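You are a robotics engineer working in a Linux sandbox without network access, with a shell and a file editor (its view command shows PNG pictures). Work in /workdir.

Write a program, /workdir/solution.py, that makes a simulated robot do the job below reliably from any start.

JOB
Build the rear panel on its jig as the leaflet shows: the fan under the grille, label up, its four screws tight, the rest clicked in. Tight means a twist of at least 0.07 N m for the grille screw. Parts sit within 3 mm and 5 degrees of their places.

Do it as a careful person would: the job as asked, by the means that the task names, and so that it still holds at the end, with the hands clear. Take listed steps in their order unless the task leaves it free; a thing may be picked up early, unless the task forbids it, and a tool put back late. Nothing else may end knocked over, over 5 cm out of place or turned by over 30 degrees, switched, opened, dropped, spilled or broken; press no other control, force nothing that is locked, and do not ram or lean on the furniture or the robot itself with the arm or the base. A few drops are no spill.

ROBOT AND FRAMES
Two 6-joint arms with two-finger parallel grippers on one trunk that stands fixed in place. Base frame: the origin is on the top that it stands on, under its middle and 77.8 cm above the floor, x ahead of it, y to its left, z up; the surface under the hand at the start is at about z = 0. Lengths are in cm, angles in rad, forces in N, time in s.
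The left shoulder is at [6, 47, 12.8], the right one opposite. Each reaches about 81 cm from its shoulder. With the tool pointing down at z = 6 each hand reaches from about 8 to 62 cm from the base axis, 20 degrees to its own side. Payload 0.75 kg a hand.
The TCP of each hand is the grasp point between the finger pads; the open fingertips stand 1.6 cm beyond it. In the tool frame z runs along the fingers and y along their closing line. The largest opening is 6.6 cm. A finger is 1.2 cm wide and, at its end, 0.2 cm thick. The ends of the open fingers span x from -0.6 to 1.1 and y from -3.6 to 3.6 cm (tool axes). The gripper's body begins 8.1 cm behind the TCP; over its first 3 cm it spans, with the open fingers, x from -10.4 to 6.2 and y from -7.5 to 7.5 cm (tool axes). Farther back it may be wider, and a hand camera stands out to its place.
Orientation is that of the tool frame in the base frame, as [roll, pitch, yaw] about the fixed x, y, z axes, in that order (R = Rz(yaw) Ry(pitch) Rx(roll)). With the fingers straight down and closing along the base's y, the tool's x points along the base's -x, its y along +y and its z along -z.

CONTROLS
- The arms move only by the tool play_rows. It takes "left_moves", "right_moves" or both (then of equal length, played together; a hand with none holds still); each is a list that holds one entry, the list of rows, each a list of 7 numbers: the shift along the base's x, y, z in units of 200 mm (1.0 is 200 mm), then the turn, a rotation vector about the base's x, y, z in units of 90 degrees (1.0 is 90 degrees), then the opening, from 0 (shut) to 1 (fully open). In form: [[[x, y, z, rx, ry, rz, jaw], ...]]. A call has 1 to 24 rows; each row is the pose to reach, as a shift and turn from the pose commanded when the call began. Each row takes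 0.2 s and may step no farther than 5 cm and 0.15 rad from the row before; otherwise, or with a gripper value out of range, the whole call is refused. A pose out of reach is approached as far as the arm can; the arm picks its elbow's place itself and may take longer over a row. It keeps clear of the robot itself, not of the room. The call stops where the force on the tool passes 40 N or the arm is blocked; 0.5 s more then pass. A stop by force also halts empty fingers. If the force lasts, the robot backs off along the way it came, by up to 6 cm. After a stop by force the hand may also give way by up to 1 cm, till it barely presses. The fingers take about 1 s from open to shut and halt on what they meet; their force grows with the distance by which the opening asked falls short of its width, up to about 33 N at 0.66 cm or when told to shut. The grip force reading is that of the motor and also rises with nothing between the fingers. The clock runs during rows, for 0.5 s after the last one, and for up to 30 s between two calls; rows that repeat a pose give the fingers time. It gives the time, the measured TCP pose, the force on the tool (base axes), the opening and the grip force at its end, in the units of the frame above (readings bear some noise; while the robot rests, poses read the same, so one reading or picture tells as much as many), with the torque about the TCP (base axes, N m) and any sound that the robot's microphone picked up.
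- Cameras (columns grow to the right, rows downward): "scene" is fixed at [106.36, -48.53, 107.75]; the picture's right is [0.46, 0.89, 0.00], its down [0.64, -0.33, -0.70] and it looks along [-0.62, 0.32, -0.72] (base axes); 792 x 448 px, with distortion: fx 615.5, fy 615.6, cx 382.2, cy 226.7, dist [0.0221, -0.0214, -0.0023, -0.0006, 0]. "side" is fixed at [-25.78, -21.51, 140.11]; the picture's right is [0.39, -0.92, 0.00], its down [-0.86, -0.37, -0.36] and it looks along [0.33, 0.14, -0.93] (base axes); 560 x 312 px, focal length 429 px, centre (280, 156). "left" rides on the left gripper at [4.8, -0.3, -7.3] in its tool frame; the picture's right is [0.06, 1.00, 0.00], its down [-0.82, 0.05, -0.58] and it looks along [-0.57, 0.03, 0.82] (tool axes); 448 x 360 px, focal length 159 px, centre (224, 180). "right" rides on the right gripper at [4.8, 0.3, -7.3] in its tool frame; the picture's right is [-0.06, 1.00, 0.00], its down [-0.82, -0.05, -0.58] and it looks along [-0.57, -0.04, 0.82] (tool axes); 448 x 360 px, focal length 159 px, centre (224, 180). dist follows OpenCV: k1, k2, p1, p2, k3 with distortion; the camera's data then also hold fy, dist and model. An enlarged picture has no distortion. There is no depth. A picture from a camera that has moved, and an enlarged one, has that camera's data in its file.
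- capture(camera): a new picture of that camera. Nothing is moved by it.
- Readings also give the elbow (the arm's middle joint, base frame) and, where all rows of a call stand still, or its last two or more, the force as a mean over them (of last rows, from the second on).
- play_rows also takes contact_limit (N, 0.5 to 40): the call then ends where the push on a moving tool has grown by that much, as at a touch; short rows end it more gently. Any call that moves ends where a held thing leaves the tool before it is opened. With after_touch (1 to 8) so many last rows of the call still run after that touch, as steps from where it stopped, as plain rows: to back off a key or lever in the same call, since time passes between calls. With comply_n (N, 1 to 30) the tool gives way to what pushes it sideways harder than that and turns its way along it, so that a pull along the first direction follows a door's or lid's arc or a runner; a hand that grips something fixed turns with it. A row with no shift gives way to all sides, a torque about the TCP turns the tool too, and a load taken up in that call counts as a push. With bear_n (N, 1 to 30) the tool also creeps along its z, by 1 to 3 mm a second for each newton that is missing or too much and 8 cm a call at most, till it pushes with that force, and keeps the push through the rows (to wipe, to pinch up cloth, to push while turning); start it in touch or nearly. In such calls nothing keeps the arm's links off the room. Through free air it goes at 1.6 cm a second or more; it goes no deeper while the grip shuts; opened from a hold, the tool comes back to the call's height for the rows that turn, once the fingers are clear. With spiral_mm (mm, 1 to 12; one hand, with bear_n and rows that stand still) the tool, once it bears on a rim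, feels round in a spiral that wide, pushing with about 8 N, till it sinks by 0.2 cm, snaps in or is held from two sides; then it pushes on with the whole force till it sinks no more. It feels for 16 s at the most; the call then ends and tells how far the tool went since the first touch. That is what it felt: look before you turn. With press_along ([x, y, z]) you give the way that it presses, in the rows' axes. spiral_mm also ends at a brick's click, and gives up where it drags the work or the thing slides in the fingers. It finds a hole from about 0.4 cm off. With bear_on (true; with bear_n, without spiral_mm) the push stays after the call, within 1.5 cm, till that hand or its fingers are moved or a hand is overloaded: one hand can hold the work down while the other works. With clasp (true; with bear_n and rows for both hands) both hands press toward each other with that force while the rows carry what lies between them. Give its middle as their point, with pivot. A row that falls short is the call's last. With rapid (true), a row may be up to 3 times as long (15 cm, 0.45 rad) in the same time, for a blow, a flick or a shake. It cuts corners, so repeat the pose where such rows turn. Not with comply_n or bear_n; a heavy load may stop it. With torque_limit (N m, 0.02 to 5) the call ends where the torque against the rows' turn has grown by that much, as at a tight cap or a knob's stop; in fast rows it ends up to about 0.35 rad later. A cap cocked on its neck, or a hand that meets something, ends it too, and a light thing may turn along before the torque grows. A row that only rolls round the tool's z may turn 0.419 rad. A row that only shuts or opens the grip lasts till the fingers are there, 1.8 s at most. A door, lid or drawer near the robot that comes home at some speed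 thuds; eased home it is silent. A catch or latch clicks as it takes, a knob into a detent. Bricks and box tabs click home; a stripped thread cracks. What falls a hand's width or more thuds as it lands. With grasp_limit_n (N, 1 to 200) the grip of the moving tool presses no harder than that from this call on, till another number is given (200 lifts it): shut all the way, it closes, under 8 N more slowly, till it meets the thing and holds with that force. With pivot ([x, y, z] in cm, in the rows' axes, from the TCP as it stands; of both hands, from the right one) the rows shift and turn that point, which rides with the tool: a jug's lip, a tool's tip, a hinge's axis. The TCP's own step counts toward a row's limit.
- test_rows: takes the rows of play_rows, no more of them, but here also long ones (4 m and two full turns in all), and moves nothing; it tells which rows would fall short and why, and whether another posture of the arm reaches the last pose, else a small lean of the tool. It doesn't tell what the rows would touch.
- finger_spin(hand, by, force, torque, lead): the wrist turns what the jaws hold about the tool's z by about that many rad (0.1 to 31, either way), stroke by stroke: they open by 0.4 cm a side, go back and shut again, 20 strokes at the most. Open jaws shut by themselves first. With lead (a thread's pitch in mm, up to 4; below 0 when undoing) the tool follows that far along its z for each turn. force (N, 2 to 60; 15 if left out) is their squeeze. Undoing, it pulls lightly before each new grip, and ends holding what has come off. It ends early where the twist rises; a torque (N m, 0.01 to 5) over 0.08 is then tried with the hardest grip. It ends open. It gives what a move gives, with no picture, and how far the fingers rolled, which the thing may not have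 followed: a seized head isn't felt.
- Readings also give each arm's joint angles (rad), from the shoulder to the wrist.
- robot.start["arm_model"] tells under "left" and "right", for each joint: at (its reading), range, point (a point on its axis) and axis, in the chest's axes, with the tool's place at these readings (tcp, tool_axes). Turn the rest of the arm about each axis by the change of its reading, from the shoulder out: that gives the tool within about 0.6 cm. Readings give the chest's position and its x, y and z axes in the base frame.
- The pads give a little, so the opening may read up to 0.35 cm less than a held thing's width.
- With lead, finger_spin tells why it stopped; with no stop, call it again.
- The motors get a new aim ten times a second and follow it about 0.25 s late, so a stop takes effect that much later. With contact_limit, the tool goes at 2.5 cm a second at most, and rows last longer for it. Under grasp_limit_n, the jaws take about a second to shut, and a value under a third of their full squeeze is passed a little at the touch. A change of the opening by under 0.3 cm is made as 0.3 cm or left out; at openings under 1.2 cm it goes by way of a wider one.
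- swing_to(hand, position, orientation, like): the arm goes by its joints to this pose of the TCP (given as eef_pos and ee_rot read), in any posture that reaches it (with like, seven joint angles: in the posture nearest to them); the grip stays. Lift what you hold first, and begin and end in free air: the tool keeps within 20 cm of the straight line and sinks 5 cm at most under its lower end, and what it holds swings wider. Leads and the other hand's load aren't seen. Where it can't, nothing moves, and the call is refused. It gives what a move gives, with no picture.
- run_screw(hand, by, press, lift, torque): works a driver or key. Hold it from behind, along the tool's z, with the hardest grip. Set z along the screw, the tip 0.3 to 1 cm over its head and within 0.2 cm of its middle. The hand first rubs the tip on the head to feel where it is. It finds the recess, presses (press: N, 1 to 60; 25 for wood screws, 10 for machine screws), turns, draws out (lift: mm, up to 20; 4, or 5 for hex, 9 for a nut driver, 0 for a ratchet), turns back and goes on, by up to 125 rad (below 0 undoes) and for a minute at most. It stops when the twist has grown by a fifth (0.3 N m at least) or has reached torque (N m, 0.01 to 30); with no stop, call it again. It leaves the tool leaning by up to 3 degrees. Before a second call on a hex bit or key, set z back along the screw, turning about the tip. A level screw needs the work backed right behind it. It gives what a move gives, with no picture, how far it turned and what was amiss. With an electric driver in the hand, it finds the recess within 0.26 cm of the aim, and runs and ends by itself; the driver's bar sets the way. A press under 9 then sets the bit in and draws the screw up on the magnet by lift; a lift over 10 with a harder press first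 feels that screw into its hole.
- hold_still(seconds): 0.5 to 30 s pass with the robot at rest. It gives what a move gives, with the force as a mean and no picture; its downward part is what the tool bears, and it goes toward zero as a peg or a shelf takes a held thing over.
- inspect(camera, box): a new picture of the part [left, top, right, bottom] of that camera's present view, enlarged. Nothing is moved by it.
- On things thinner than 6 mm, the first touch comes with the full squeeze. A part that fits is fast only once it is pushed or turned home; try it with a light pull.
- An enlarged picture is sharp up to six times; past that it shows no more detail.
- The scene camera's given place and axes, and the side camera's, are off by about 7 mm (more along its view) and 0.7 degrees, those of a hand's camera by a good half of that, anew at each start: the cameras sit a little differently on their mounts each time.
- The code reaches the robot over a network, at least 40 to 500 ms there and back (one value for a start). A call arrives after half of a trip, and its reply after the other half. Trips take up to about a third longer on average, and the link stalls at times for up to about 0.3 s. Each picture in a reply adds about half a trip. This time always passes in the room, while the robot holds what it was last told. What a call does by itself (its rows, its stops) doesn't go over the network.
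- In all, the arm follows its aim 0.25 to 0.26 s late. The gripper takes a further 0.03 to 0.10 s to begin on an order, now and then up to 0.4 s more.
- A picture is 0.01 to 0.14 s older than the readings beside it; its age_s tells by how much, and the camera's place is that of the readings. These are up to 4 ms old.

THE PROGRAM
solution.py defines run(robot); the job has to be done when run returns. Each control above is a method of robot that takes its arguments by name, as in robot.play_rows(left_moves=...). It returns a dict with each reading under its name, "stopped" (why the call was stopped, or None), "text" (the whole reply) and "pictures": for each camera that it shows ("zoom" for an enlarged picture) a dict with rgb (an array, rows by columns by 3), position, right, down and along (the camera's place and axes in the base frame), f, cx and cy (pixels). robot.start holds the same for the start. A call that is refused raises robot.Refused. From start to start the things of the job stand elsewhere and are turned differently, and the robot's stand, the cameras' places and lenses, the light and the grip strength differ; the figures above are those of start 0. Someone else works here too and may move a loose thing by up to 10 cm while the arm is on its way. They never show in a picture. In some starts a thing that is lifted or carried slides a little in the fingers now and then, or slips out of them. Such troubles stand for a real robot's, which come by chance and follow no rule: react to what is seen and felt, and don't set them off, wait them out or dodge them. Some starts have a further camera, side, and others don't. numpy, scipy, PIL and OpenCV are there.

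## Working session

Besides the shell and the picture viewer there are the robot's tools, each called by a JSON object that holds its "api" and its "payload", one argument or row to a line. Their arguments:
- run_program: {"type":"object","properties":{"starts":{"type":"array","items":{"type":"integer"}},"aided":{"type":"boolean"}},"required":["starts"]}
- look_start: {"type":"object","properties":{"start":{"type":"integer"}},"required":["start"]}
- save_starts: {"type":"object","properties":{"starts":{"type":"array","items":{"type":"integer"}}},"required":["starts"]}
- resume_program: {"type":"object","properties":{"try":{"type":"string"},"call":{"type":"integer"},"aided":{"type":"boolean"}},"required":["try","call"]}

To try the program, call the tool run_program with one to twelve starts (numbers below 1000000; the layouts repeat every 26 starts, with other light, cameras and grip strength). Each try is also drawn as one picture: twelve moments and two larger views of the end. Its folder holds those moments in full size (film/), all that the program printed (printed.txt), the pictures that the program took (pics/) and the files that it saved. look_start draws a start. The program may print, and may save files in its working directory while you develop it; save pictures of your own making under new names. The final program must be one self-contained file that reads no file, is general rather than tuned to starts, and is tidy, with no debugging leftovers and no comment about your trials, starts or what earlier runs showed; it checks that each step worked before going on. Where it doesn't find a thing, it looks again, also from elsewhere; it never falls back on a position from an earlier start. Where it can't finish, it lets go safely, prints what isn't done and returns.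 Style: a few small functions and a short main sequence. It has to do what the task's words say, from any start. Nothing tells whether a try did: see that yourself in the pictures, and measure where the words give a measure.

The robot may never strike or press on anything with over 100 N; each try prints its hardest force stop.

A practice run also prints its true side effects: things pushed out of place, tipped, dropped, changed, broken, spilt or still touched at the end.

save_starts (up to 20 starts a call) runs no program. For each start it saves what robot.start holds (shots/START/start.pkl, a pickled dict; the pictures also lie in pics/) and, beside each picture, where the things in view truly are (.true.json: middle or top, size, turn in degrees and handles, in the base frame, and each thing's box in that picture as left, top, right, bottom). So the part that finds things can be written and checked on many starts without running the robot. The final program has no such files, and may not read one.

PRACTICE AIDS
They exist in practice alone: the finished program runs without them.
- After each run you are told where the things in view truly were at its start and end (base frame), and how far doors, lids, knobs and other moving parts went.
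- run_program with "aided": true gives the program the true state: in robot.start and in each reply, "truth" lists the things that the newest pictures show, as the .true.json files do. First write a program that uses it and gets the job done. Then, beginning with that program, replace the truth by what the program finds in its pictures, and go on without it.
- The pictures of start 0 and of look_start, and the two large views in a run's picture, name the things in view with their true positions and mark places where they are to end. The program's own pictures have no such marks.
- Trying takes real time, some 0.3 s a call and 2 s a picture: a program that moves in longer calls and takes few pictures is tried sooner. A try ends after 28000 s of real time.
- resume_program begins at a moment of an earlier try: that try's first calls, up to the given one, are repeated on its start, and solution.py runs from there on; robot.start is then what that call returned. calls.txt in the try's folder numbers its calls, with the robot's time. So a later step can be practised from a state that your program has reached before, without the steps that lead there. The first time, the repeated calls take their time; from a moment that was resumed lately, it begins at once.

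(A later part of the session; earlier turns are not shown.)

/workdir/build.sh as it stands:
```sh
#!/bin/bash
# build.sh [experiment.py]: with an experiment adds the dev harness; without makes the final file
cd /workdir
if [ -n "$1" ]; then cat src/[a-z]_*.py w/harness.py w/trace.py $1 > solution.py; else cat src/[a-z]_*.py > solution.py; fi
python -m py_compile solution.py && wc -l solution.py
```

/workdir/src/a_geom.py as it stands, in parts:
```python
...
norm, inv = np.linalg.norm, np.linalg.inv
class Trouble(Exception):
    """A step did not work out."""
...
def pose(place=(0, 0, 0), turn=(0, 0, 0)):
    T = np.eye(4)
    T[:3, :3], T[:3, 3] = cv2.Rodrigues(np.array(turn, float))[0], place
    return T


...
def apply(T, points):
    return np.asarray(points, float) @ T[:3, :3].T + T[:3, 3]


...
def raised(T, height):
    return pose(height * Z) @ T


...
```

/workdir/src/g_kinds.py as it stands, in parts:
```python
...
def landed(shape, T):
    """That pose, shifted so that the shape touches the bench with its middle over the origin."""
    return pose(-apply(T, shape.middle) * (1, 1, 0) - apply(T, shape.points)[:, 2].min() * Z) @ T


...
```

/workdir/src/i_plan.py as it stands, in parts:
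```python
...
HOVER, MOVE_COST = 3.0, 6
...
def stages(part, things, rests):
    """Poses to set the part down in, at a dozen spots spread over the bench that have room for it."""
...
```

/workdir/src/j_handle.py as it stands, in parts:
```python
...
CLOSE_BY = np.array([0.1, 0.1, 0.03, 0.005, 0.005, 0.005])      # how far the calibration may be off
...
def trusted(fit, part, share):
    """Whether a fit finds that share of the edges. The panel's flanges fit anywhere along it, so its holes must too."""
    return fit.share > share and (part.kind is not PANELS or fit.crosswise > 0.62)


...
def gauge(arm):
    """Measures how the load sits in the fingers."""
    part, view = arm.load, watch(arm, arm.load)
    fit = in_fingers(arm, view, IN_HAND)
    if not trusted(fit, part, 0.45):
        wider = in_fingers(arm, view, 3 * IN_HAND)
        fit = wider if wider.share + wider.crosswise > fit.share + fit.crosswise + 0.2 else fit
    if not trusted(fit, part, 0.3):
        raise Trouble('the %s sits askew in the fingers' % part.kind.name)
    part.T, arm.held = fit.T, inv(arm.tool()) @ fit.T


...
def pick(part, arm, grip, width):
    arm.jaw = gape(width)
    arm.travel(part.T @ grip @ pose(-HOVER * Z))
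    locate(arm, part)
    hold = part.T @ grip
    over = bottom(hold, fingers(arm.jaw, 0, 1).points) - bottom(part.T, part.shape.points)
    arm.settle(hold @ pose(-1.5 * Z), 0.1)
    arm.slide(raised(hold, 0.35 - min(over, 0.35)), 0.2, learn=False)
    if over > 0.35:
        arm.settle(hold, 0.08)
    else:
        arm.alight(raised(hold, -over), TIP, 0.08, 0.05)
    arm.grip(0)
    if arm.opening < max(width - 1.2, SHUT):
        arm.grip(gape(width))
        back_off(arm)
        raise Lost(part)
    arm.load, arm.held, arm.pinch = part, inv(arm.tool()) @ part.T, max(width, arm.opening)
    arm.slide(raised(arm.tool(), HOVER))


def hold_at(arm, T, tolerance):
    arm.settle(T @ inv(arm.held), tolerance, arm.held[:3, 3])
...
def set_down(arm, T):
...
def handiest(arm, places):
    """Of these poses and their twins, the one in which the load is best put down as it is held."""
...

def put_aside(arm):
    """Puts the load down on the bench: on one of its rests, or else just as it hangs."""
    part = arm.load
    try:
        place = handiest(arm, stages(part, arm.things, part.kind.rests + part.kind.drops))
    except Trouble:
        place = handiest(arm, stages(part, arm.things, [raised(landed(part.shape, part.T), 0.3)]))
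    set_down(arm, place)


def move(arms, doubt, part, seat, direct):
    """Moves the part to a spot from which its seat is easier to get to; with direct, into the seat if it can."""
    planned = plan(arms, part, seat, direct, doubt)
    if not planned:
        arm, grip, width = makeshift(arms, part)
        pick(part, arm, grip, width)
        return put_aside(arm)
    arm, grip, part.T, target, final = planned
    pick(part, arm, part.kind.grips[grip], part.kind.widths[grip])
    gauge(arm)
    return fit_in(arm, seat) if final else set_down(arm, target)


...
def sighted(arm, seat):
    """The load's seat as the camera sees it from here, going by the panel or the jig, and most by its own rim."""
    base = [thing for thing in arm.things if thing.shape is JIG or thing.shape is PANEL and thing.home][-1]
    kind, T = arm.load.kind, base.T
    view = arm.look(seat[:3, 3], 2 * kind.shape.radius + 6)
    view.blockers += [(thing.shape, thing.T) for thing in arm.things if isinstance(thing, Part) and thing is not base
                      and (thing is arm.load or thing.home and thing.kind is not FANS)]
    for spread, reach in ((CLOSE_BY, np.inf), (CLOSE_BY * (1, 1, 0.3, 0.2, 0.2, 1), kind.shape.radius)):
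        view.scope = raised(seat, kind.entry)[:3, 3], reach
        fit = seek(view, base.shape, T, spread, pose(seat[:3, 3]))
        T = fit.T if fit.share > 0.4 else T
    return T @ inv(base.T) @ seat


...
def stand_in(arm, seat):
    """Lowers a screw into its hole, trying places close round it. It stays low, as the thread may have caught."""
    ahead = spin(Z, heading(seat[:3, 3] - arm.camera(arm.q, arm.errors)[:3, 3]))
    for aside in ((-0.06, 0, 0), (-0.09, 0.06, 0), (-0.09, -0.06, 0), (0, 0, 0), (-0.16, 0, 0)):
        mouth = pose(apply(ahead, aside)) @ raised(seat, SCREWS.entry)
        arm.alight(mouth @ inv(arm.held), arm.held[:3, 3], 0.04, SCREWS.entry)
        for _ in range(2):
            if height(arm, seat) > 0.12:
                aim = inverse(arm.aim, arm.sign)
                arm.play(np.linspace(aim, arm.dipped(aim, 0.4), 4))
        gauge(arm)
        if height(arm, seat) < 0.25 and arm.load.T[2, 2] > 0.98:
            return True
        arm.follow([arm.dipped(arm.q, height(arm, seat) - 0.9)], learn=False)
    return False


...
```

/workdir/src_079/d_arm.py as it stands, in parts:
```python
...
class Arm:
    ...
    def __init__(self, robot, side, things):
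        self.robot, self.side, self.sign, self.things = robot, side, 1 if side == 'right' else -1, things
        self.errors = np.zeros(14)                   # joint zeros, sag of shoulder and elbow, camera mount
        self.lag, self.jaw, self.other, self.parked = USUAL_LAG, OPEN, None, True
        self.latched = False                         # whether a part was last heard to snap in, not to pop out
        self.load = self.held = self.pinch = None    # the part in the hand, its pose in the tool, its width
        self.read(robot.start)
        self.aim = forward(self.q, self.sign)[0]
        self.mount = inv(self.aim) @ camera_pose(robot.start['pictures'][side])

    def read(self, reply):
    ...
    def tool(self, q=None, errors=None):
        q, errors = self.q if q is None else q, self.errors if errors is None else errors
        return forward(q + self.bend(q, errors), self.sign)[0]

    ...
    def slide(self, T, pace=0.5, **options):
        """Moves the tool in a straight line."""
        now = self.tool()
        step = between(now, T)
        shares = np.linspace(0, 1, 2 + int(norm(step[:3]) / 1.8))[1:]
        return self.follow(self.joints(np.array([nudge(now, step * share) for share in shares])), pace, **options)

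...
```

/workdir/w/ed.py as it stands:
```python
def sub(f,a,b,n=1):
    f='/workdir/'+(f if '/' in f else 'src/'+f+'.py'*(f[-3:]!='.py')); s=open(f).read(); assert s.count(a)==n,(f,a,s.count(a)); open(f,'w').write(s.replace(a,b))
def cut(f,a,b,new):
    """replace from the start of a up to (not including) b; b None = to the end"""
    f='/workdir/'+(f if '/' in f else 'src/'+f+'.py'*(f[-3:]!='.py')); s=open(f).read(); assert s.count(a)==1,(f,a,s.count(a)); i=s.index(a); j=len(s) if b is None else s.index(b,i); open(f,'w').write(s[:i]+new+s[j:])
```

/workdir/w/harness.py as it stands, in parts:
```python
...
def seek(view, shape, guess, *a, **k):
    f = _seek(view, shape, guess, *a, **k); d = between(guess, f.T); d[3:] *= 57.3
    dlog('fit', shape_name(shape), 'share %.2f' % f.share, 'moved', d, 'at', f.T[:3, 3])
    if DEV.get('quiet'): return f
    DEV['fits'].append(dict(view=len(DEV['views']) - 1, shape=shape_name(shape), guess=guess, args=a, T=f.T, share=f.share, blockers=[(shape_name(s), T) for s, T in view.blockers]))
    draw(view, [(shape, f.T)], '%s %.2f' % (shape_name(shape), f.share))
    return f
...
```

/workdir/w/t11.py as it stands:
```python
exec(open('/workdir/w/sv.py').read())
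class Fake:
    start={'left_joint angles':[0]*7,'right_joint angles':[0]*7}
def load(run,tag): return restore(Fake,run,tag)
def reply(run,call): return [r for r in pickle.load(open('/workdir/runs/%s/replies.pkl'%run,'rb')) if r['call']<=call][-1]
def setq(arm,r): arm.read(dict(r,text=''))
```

```bash
cd /workdir; cp -r src src_081; python - <<'EOF'
exec(open('/workdir/w/ed.py').read())
sub('j_handle',"fit.crosswise > 0.62)","fit.crosswise > min(share + 0.2, 0.62))")
sub('j_handle',"""        fit = wider if wider.share + wider.crosswise > fit.share + fit.crosswise + 0.2 else fit
""","""        if trusted(wider, part, 0.45) and wider.share + wider.crosswise > fit.share + fit.crosswise + 0.2:
            fit = wider
""")
sub('j_handle',"""    arm.slide(raised(arm.tool(), HOVER))


def hold_at""","""    arm.source = part.T
    arm.slide(raised(arm.tool(), HOVER))


def hold_at""")
cut('j_handle',"def put_aside(arm):","def move(arms",'''def put_aside(arm):
    """Puts the load down on the bench: on one of its rests, or just as it hangs, or else back where it lay."""
    part, place = arm.load, None
    for rests in (part.kind.rests + part.kind.drops, [raised(landed(part.shape, part.T), 0.3)]):
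        with suppress(Trouble):
            place = handiest(arm, stages(part, arm.things, rests))
            break
    set_down(arm, arm.source if place is None else place)


''')
sub('d_arm',"""        self.load = self.held = self.pinch = None    # the part in the hand, its pose in the tool, its width
""","""        self.load = self.held = self.pinch = None    # the part in the hand, its pose in the tool, its width
        self.source = None                           # the pose that it was picked from
""")
sub('j_handle',"""    for spread, reach in ((CLOSE_BY, np.inf), (CLOSE_BY * (1, 1, 0.3, 0.2, 0.2, 1), kind.shape.radius)):
        view.scope = raised(seat, kind.entry)[:3, 3], reach
        fit = seek(view, base.shape, T, spread, pose(seat[:3, 3]))
        T = fit.T if fit.share > 0.4 else T
""","""    for spread, reach, most in ((CLOSE_BY, np.inf, 0.2), (CLOSE_BY * (1, 1, 0.3, 0.2, 0.2, 1), kind.shape.radius, 1)):
        view.scope = raised(seat, kind.entry)[:3, 3], reach
        fit = seek(view, base.shape, T, spread, pose(seat[:3, 3]))
        if fit.share > 0.4 and norm((fit.T @ inv(T) @ seat - seat)[:2, 3]) < most:
            T = fit.T
""")
sub('j_handle',"""        mouth = pose(apply(ahead, aside))""","""        if (seat @ inv(arm.held))[2, 2] > -0.59:
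            raise Trouble('the screw has tipped in the fingers')
        mouth = pose(apply(ahead, aside))""")
EOF
cat w/t43.py | head -40; cat w/trace.py; cat exp/full.py; cat w/harness.py
```

```text
"""sighted(): first and second fit, per kind; alternative = rim fit straight from the prior"""
exec(open('/workdir/w/t11.py').read())
import glob, collections
R=collections.defaultdict(list); S2=CLOSE_BY*(1,1,.3,.2,.2,1)
for r in sorted(glob.glob('/workdir/runs/077_*')+glob.glob('/workdir/runs/081_*')):
    V=pickle.load(open(r+'/views.pkl','rb')); F=pickle.load(open(r+'/fits.pkl','rb'))
    for i,(f,g) in enumerate(zip(F,F[1:])):
        if f['args'] and np.array_equal(f['args'][0],CLOSE_BY):
            name=f['blockers'] and F[i-1]['shape']; kind=next(k for k in KINDS if shape_name(k.shape)==name); seat=f['args'][1]
            v=mk(V[f['view']]); v.blockers+=[(SHAPES[n.upper()],T) for n,T in f['blockers'] if n.upper() in SHAPES]; v.scope=raised(seat,kind.entry)[:3,3],kind.shape.radius
            h=seek(v,SHAPES[f['shape'].upper()],f['guess'],S2,seat); at=lambda T:apply(T@inv(f['guess']),seat[:3,3])-seat[:3,3]
            R[name].append((f['share'],norm(at(f['T'])[:2]),g['share'],norm(at(g['T'])[:2]),h.share,norm(at(h.T)[:2]),norm((at(h.T)-at(g['T']))[:2]),r[-11:],V[f['view']]['call']))
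pickle.dump(R,open('/workdir/w/sighted.pkl','wb'))
for k,a in R.items():
    A=np.array([x[:7] for x in a]); _print(k,len(A),'p5',np.percentile(A,5,0),'p50',np.percentile(A,50,0),'p95',np.percentile(A,95,0))
    for x in a:
        if x[2]<.45 or x[6]>.06 or x[3]>.25: _print('    ',np.array(x[:7]),*x[7:])

# ---- dev tracing of the handling
def true_near(part):
    ts = [t for t in DEV['truth'] if NAMES.get(t['name']) == part.kind.name and 'yaw' in t]
    t = min(ts, key=lambda t: norm(t['centre'] - part.middle()), default=None)
    return t and (t['centre'], t['yaw'], t['tilt'])
_plan = plan
def plan(arms, part, goal, direct, doubt):
    t0 = time.process_time(); r = _plan(arms, part, goal, direct, doubt)
    if not r: dlog('PLAN none', part.kind.name, part.middle()); DEV.pop('grip', 0); return r
    arm, g, a, b, final = r; G = part.kind.grips[g]
    lean = lambda T: np.degrees(np.arccos(-(T @ G)[2, 2]))
    dlog('PLAN', part.kind.name, arm.side, 'from', part.middle().round(1), 'to', b[:3, 3].round(1), 'z %.2f' % b[2, 2], 'final', final, 'lean %.0f %.0f' % (lean(a), lean(b)), 'w', part.kind.widths[g], '%.1f s' % (time.process_time() - t0)); DEV['grip'] = G
    return r
_gauge = gauge
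def gauge(arm):
    h = arm.held; _gauge(arm); d = deg(between(arm.tool() @ h, arm.tool() @ arm.held))
    dlog('GAUGE', arm.load.kind.name, 'change', d, 'vs nominal', deg(between(inv(DEV['grip']), arm.held)) if 'grip' in DEV else '', 'w', arm.opening, 'depth %.2f' % apply(inv(arm.camera(arm.q, arm.errors)), arm.load.middle())[2])
_fit_in = fit_in
def fit_in(arm, seat):
    part = arm.load; _fit_in(arm, seat); dlog('FITTED', part.kind.name, part.middle(), true_near(part))
def wrap(name):
    f = globals()[name]
    def g(arm, seat):
        r = f(arm, seat); dlog('ENTER', name, r, deg(between(seat, arm.tool() @ arm.held)), force(arm), arm.latched); return r
    globals()[name] = g
for n in ('lay_in', 'click_in', 'stand_in'): wrap(n)
_thumb = thumb
def thumb(arm, seat): dlog('THUMB'); return _thumb(arm, seat)
_makeshift = makeshift
def makeshift(arms, part):
    arm, g, w = _makeshift(arms, part); T = part.T @ g
    dlog('PLAN makeshift', arm.side, 'w', w, 'lean %.0f' % np.degrees(np.arccos(-T[2, 2])), 'room %.2f' % arm.gaps(arm.joints(raised(T, .3))[None], gape(w), .4, [part])[0]); return arm, g, w
_print = print
def print(*a, **k):
    if k.get('file') is None and not str(a[0]).startswith('['): dlog('PRINT', *a); DEV['troubles'] = DEV.get('troubles', 0) + 1; a = ('[%d]' % DEV['calls'], *a)
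    _print(*a, **k)
_in_seat = in_seat
def in_seat(arm, part, seat):
    T = _in_seat(arm, part, seat); dlog('SEATED', part.kind.name, T is not None and deg(between(seat, T)), true_near(part)); return T
_stroke = stroke
def stroke(arm, screw, hold, angle, force):
    r = _stroke(arm, screw, hold, angle, force); p = DEV['replies'][-2]
    dlog('STROKE', force, '%.2f' % r, 'turned %.2f' % screw.turned, 'w', p[arm.side + '_gripper_width'], 'M', p[arm.side + '_moment'][2], 'Fz', p[arm.side + '_ft_force'][2])
    return r
class Enough(Exception): pass
_pending = pending
def pending(things, mounted):
    for s in _pending(things, mounted):
        if s[0] != DEV.get('step') and 'arms' in DEV:
            if not any(a.load for a in DEV['arms']): save(s[0].replace('fit ', '').replace('tighten screw', 't').replace(' ', ''), DEV['arms'], things)
            dlog('STEP', s[0]); DEV['step'] = s[0]
            if DEV.get('verbose'): say('STEP', s[0])
            if DEV.get('until') and DEV['until'] in s[0]: raise Enough
        DEV['seen'] = DEV.get('seen', []) + [s[0]]
        if DEV.get('troubles', 0) > DEV.get('limit', 7) and 'arms' in DEV: raise Enough
        yield s
_build = build
def build(arms, things, mounted):
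    DEV['arms'] = arms; DEV['tag'] = 'work'
    try: _build(arms, things, mounted)
    finally: DEV.pop('arms'); save('end', arms, things)
def go(robot, run, tag, until=None):
    arms, things, jig = restore(robot, run, tag); DEV['until'] = until
    try: build(arms, things, raised(jig.T, PANEL_LEVEL)); withdraw(arms)
    except Enough: pass
    say('undone', [s[0] for s in _pending(things, raised(jig.T, PANEL_LEVEL))][:3])
_rummage = rummage
def rummage(arms, things, kind, last):
    global seek
    fits = []; old = seek; t0 = time.process_time()
    def spy(view, *a):
        f = _seek(view, *a); fits.append((view, f)); return f
    seek = spy; n = len(things)
    try: _rummage(arms, things, kind, last)
    finally: seek = old
    if len(fits) > 400:
        pairs = sorted(zip(fits[400::2], fits[401::2]), key=lambda p: -min(p[0][1].share, p[1][1].share)); top = []
        for (v, f), (w, g) in pairs:
            if all(norm(apply(f.T, kind.shape.middle) - apply(h.T, kind.shape.middle)) > .8 or norm(between(f.T, h.T)[3:]) > 1 for h, _ in top): top.append((f, g))
        dlog('RUMMAGE', kind.name, len(things) > n, [('%.2f %.2f' % (f.share, g.share), apply(f.T, kind.shape.middle).round(1).tolist()) for f, g in top[:2]], true_near(Part(kind, top[0][0].T)), '%.0f s' % (time.process_time() - t0))
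        draw(v, [(kind.shape, top[0][0].T)], 'rummage %.2f' % top[0][0].share); draw(w, [(kind.shape, top[0][1].T)], 'rummage %.2f' % top[0][1].share)
_alight = Arm.alight
def _alight2(s, T, point, tolerance, beyond):
    _alight(s, T, point, tolerance, beyond)
    if beyond == SCREWS.entry: dlog('PECK')
Arm.alight = _alight2
def experiment(robot): _run(robot)


# ================================================================ DEV HARNESS (not in the final file)
import pickle, time, os, traceback
from PIL import Image
np.set_printoptions(precision=2, suppress=True, linewidth=200)
DEV = dict(n=0, calls=0, log=open('dev.txt', 'w'), truth={}, views=[], fits=[], replies=[], t0=time.time())
def dlog(*a): print('[%d]' % DEV['calls'], *a, file=DEV['log'], flush=True)
def say(*a): print('[%d]' % DEV['calls'], *a); dlog(*a)
def extra(text): return ' | '.join(t for t in text.split('\n') if not t.startswith(('left_', 'right_', 'chest', 'time', 'pictures')) and 'joints allow' not in t and 'stops so far' not in t and 'of its own' not in t and t)
class Spy:
    def __init__(s, robot): s.r = robot; s.start = robot.start; s.Refused = robot.Refused; s.take(robot.start)
    def take(s, r):
        if r.get('truth') is not None: DEV['truth'] = r['truth']; note_truth()
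        if 'left_ft_force' in r: DEV['force'] = {k: r[k + '_ft_force'] for k in ('left', 'right')}
    def __getattr__(s, name):
        def call(**k):
            DEV['calls'] += 1
            r = getattr(s.r, name)(**k); s.take(r); DEV['last'] = r
            if name not in ('capture', 'inspect', 'test_rows'):
                DEV['replies'].append(dict({k: v for k, v in r.items() if k not in ('pictures', 'text', 'truth')}, call=DEV['calls']))
                side = k.get('hand') or ('left' if 'left_moves' in k else 'right')
                dlog(name, side, {a: (len(b[0]) if a.endswith('moves') else np.round(b, 2).tolist() if not isinstance(b, str) else b) for a, b in k.items()}, 't', r.get('time'), r[side + '_eef_pos'], 'F', r[side + '_ft_force'], 'w', r[side + '_gripper_width'], r[side + '_grasp_force'], r['stopped'] or '', extra(r['text']))
            elif name == 'test_rows': dlog(name, extra(r['text']))
            return r
        return call
def draw(view, items, tag, k=1):
    im = cv2.resize((255 * (view.rgb / 255.) ** .75).astype(np.uint8), None, fx=k, fy=k)
    for (sh, T), col in zip(items, [(255, 0, 0), (255, 255, 0), (0, 255, 255)] * 20):
        P, _ = sh.visible_edges(view, T, 3); uv = ((view.project(apply(T, P)) + .5) * k).astype(int); im[uv[:, 1], uv[:, 0]] = col
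    im = np.ascontiguousarray(im[::-1, ::-1]); cv2.putText(im, '%d %s' % (DEV['calls'], tag), (2, 12), 0, .45, (255, 255, 0), 1)
    os.makedirs('dbg', exist_ok=True); DEV['n'] += 1
    Image.fromarray(im).save('dbg/%04d_%03d_%s.jpg' % (DEV['calls'], DEV['n'] % 1000, tag.split()[0]), quality=92)
def shape_name(sh): return next((k.lower() for k, v in globals().items() if v is sh and k.isupper()), 'x')
_seek = seek
def seek(view, shape, guess, *a, **k):
    f = _seek(view, shape, guess, *a, **k); d = between(guess, f.T); d[3:] *= 57.3
    dlog('fit', shape_name(shape), 'share %.2f' % f.share, 'moved', d, 'at', f.T[:3, 3])
    if DEV.get('quiet'): return f
    DEV['fits'].append(dict(view=len(DEV['views']) - 1, shape=shape_name(shape), guess=guess, args=a, T=f.T, share=f.share, blockers=[(shape_name(s), T) for s, T in view.blockers]))
    draw(view, [(shape, f.T)], '%s %.2f' % (shape_name(shape), f.share))
    return f
_look = Arm.look
def _look2(s, *a, **k):
    v = _look(s, *a, **k)
    DEV['views'].append(dict(call=DEV['calls'], side=s.side, rgb=v.rgb, f=v.f, cx=v.centre[0] + .5, cy=v.centre[1] + .5, T=v.T, tool=s.tool(), w=s.opening, q=s.q, pic=camera_pose(list(DEV['last']['pictures'].values())[0]), tag=DEV.get('tag'), truth=DEV['truth']))
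    return v
Arm.look = _look2
BY_NAME = {k.name: k for k in KINDS}
SHAPES = {k: v for k, v in globals().items() if isinstance(v, Shape)}
def save(tag, arms, things, **more):
    st = dict(call=DEV['calls'], more=more, arms=[{k: (things.index(v) if k == 'load' and v else v) for k, v in vars(a).items() if k not in ('robot', 'things', 'other')} for a in arms],
              things=[{**vars(t), 'kind': t.kind.name, 'shape': None} if isinstance(t, Part) else {**vars(t), 'shape': next((k for k, v in SHAPES.items() if v is t.shape), t.shape.solids)} for t in things])
    pickle.dump(st, open('ck_%s.pkl' % tag, 'wb')); dlog('checkpoint', tag, DEV['calls'])
def restore(robot, run, tag):
    import glob
    st = pickle.load(open(glob.glob('/workdir/runs/%s/ck_%s.pkl' % (run if 'start' in run else run + '_*', tag))[0], 'rb')); DEV['calls'] = st['call']; things = []; arms = []
    for d in st['things']:
        t = Part(BY_NAME[d['kind']], None) if 'kind' in d else Thing(SHAPES[d['shape']] if isinstance(d['shape'], str) else Shape(d['shape']), None)
        vars(t).update({k: v for k, v in d.items() if k not in ('kind', 'shape') and not (k == 'cover' and 'kind' in d)}); things.append(t)
    things[:3] = robot_things()
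    for d in st['arms']:
        a = Arm.__new__(Arm); a.latched = False; vars(a).update(d, robot=robot, things=things); a.posture = list(robot.start[a.side + '_joint angles']); a.load = None if d['load'] is None else things[d['load']]; arms.append(a)
    arms[0].other, arms[1].other = arms[::-1]
    DEV['more'] = st['more']
    return arms, things, next(t for t in things if t.shape is JIG)
NAMES = {'exhaust fan': 'fan', 'rear panel': 'panel', 'grille screw': 'screw', 'power inlet': 'inlet', 'snap-in rocker': 'rocker', 'grommet': 'grommet', 'port blank': 'port blank', 'slot blank': 'slot blank'}
def true_part(t):
    k = BY_NAME[NAMES[t['name']]]; R = spin(Z, t['yaw'] + 90 * (k is SLOT_BLANKS)) @ spin(X if k is ROCKERS else Y, t['tilt'])
    return Part(k, pose(t['centre']) @ R @ pose(-k.shape.middle))
def truth(name): return [(t['centre'], t['yaw'], t['tilt']) for t in DEV['truth'] if name in t['name'] and 'yaw' in t]
def snap(arm, tag, point=None, size=8):
    v = arm.look(apply(arm.tool(), TIP) if point is None else point, size); draw(v, [], tag); return v
def deg(d): return np.r_[d[:3], np.degrees(d[3:])]
_run = run
def run(robot):
    try: experiment(Spy(robot))
    except Enough: print('enough')
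    except Exception: print(traceback.format_exc()[-700:])
    finally:
        pickle.dump(DEV['views'], open('views.pkl', 'wb')); pickle.dump(DEV['replies'], open('replies.pkl', 'wb')); pickle.dump(DEV['fits'], open('fits.pkl', 'wb')); print('real %.0f s, %d calls' % (time.time() - DEV['t0'], DEV['calls']))
def relocate(part, off=(.68, .15, 0)):
    ts = [true_part(t) for t in DEV['truth'] if NAMES.get(t['name']) == part.kind.name and 'yaw' in t]
    part.T = pose(off) @ min(ts, key=lambda t: norm(t.T[:3, 3] - part.T[:3, 3])).T
def force(arm): return DEV['force'][arm.side]
_follow = Arm.follow
def _follow2(s, path, *a, **k):
    q0 = s.q; r = _follow(s, path, *a, **k); m = lambda v: (np.array(v) * 1000).round().astype(int).tolist()
    dlog('   follow want', m(path[-1] - q0), 'miss', m(path[-1] - s.q), 'aim-q', m(inverse(s.aim, s.sign) - s.q), 'tip miss', (between(s.tool() @ pose(TIP), s.tool(path[-1]) @ pose(TIP))[:3]).round(2))
    return r
Arm.follow = _follow2
def nearest_twin(part, T): return min(T @ part.kind.twins, key=lambda t: norm(between(t, part.T)[3:]))
def said(r): return extra(r['text'])
def of(things, k): return [t for t in things if getattr(t, 'kind', None) is k]

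_identify = identify
def identify(view, patch, free, kinds, things):
    DEV['quiet'] = True; r = _identify(view, patch, free, kinds, things); DEV['quiet'] = False
    dlog('identify', '%.2f' % r[0], r[2] and (r[2].name, apply(r[1], r[2].shape.middle), r[1][:3, 2]), 'area', patch.sum())
    if r[2] or patch.sum() > 400:
        v = View(dict(rgb=view.rgb.copy(), f=view.f, cx=view.centre[0] + .5, cy=view.centre[1] + .5), view.T, view.blockers)
        v.rgb[(cv2.dilate(patch, np.ones((3, 3))) - patch) > 0] = (0, 255, 255)
        draw(v, [(r[2].shape, r[1])] if r[2] else [], 'id %s %.2f' % (r[2] and r[2].name, r[0]))
    return r
def note_truth():
    for t in DEV['truth']:
        if t['name'] in NAMES and 'yaw' in t: DEV.setdefault('all', {})[t['name'], tuple(np.round(t['centre']))] = t
def compare(things):
    ts = [true_part(t) for t in DEV.get('all', {}).values()]; ps = [t for t in things if isinstance(t, Part)]; out = []
    pairs = [(p, min([t for t in ts if t.kind is p.kind] or [p], key=lambda t: norm(t.middle() - p.middle()))) for p in ps]
    off = np.median([p.middle() - t.middle() for p, t in pairs], 0)
    for p, t in pairs:
        d = norm(p.middle() - t.middle() - off); a = min(np.degrees(norm(between(p.T @ w, t.T)[3:])) for w in p.kind.twins)
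        if p.kind is SCREWS: a = min(np.degrees(np.arccos(np.clip(p.T[:3, 2] @ (spin(Z, f) @ t.T)[:3, 2], -1, 1))) for f in (0, 90, 180, 270))
        if p.kind is ROCKERS: a = min(a, np.degrees(norm(between(p.T, t.T @ spin(X, -164))[3:])))
        if d > .35 or a > 12: out.append('%s at %s off %.2f cm %.0f deg' % (p.kind.name, p.middle().round(1), d, a))
    return off, out
```

```bash
cd /workdir; ./build.sh; python -m pyflakes solution.py 2>/dev/null | head
```

```text
1685 solution.py
```

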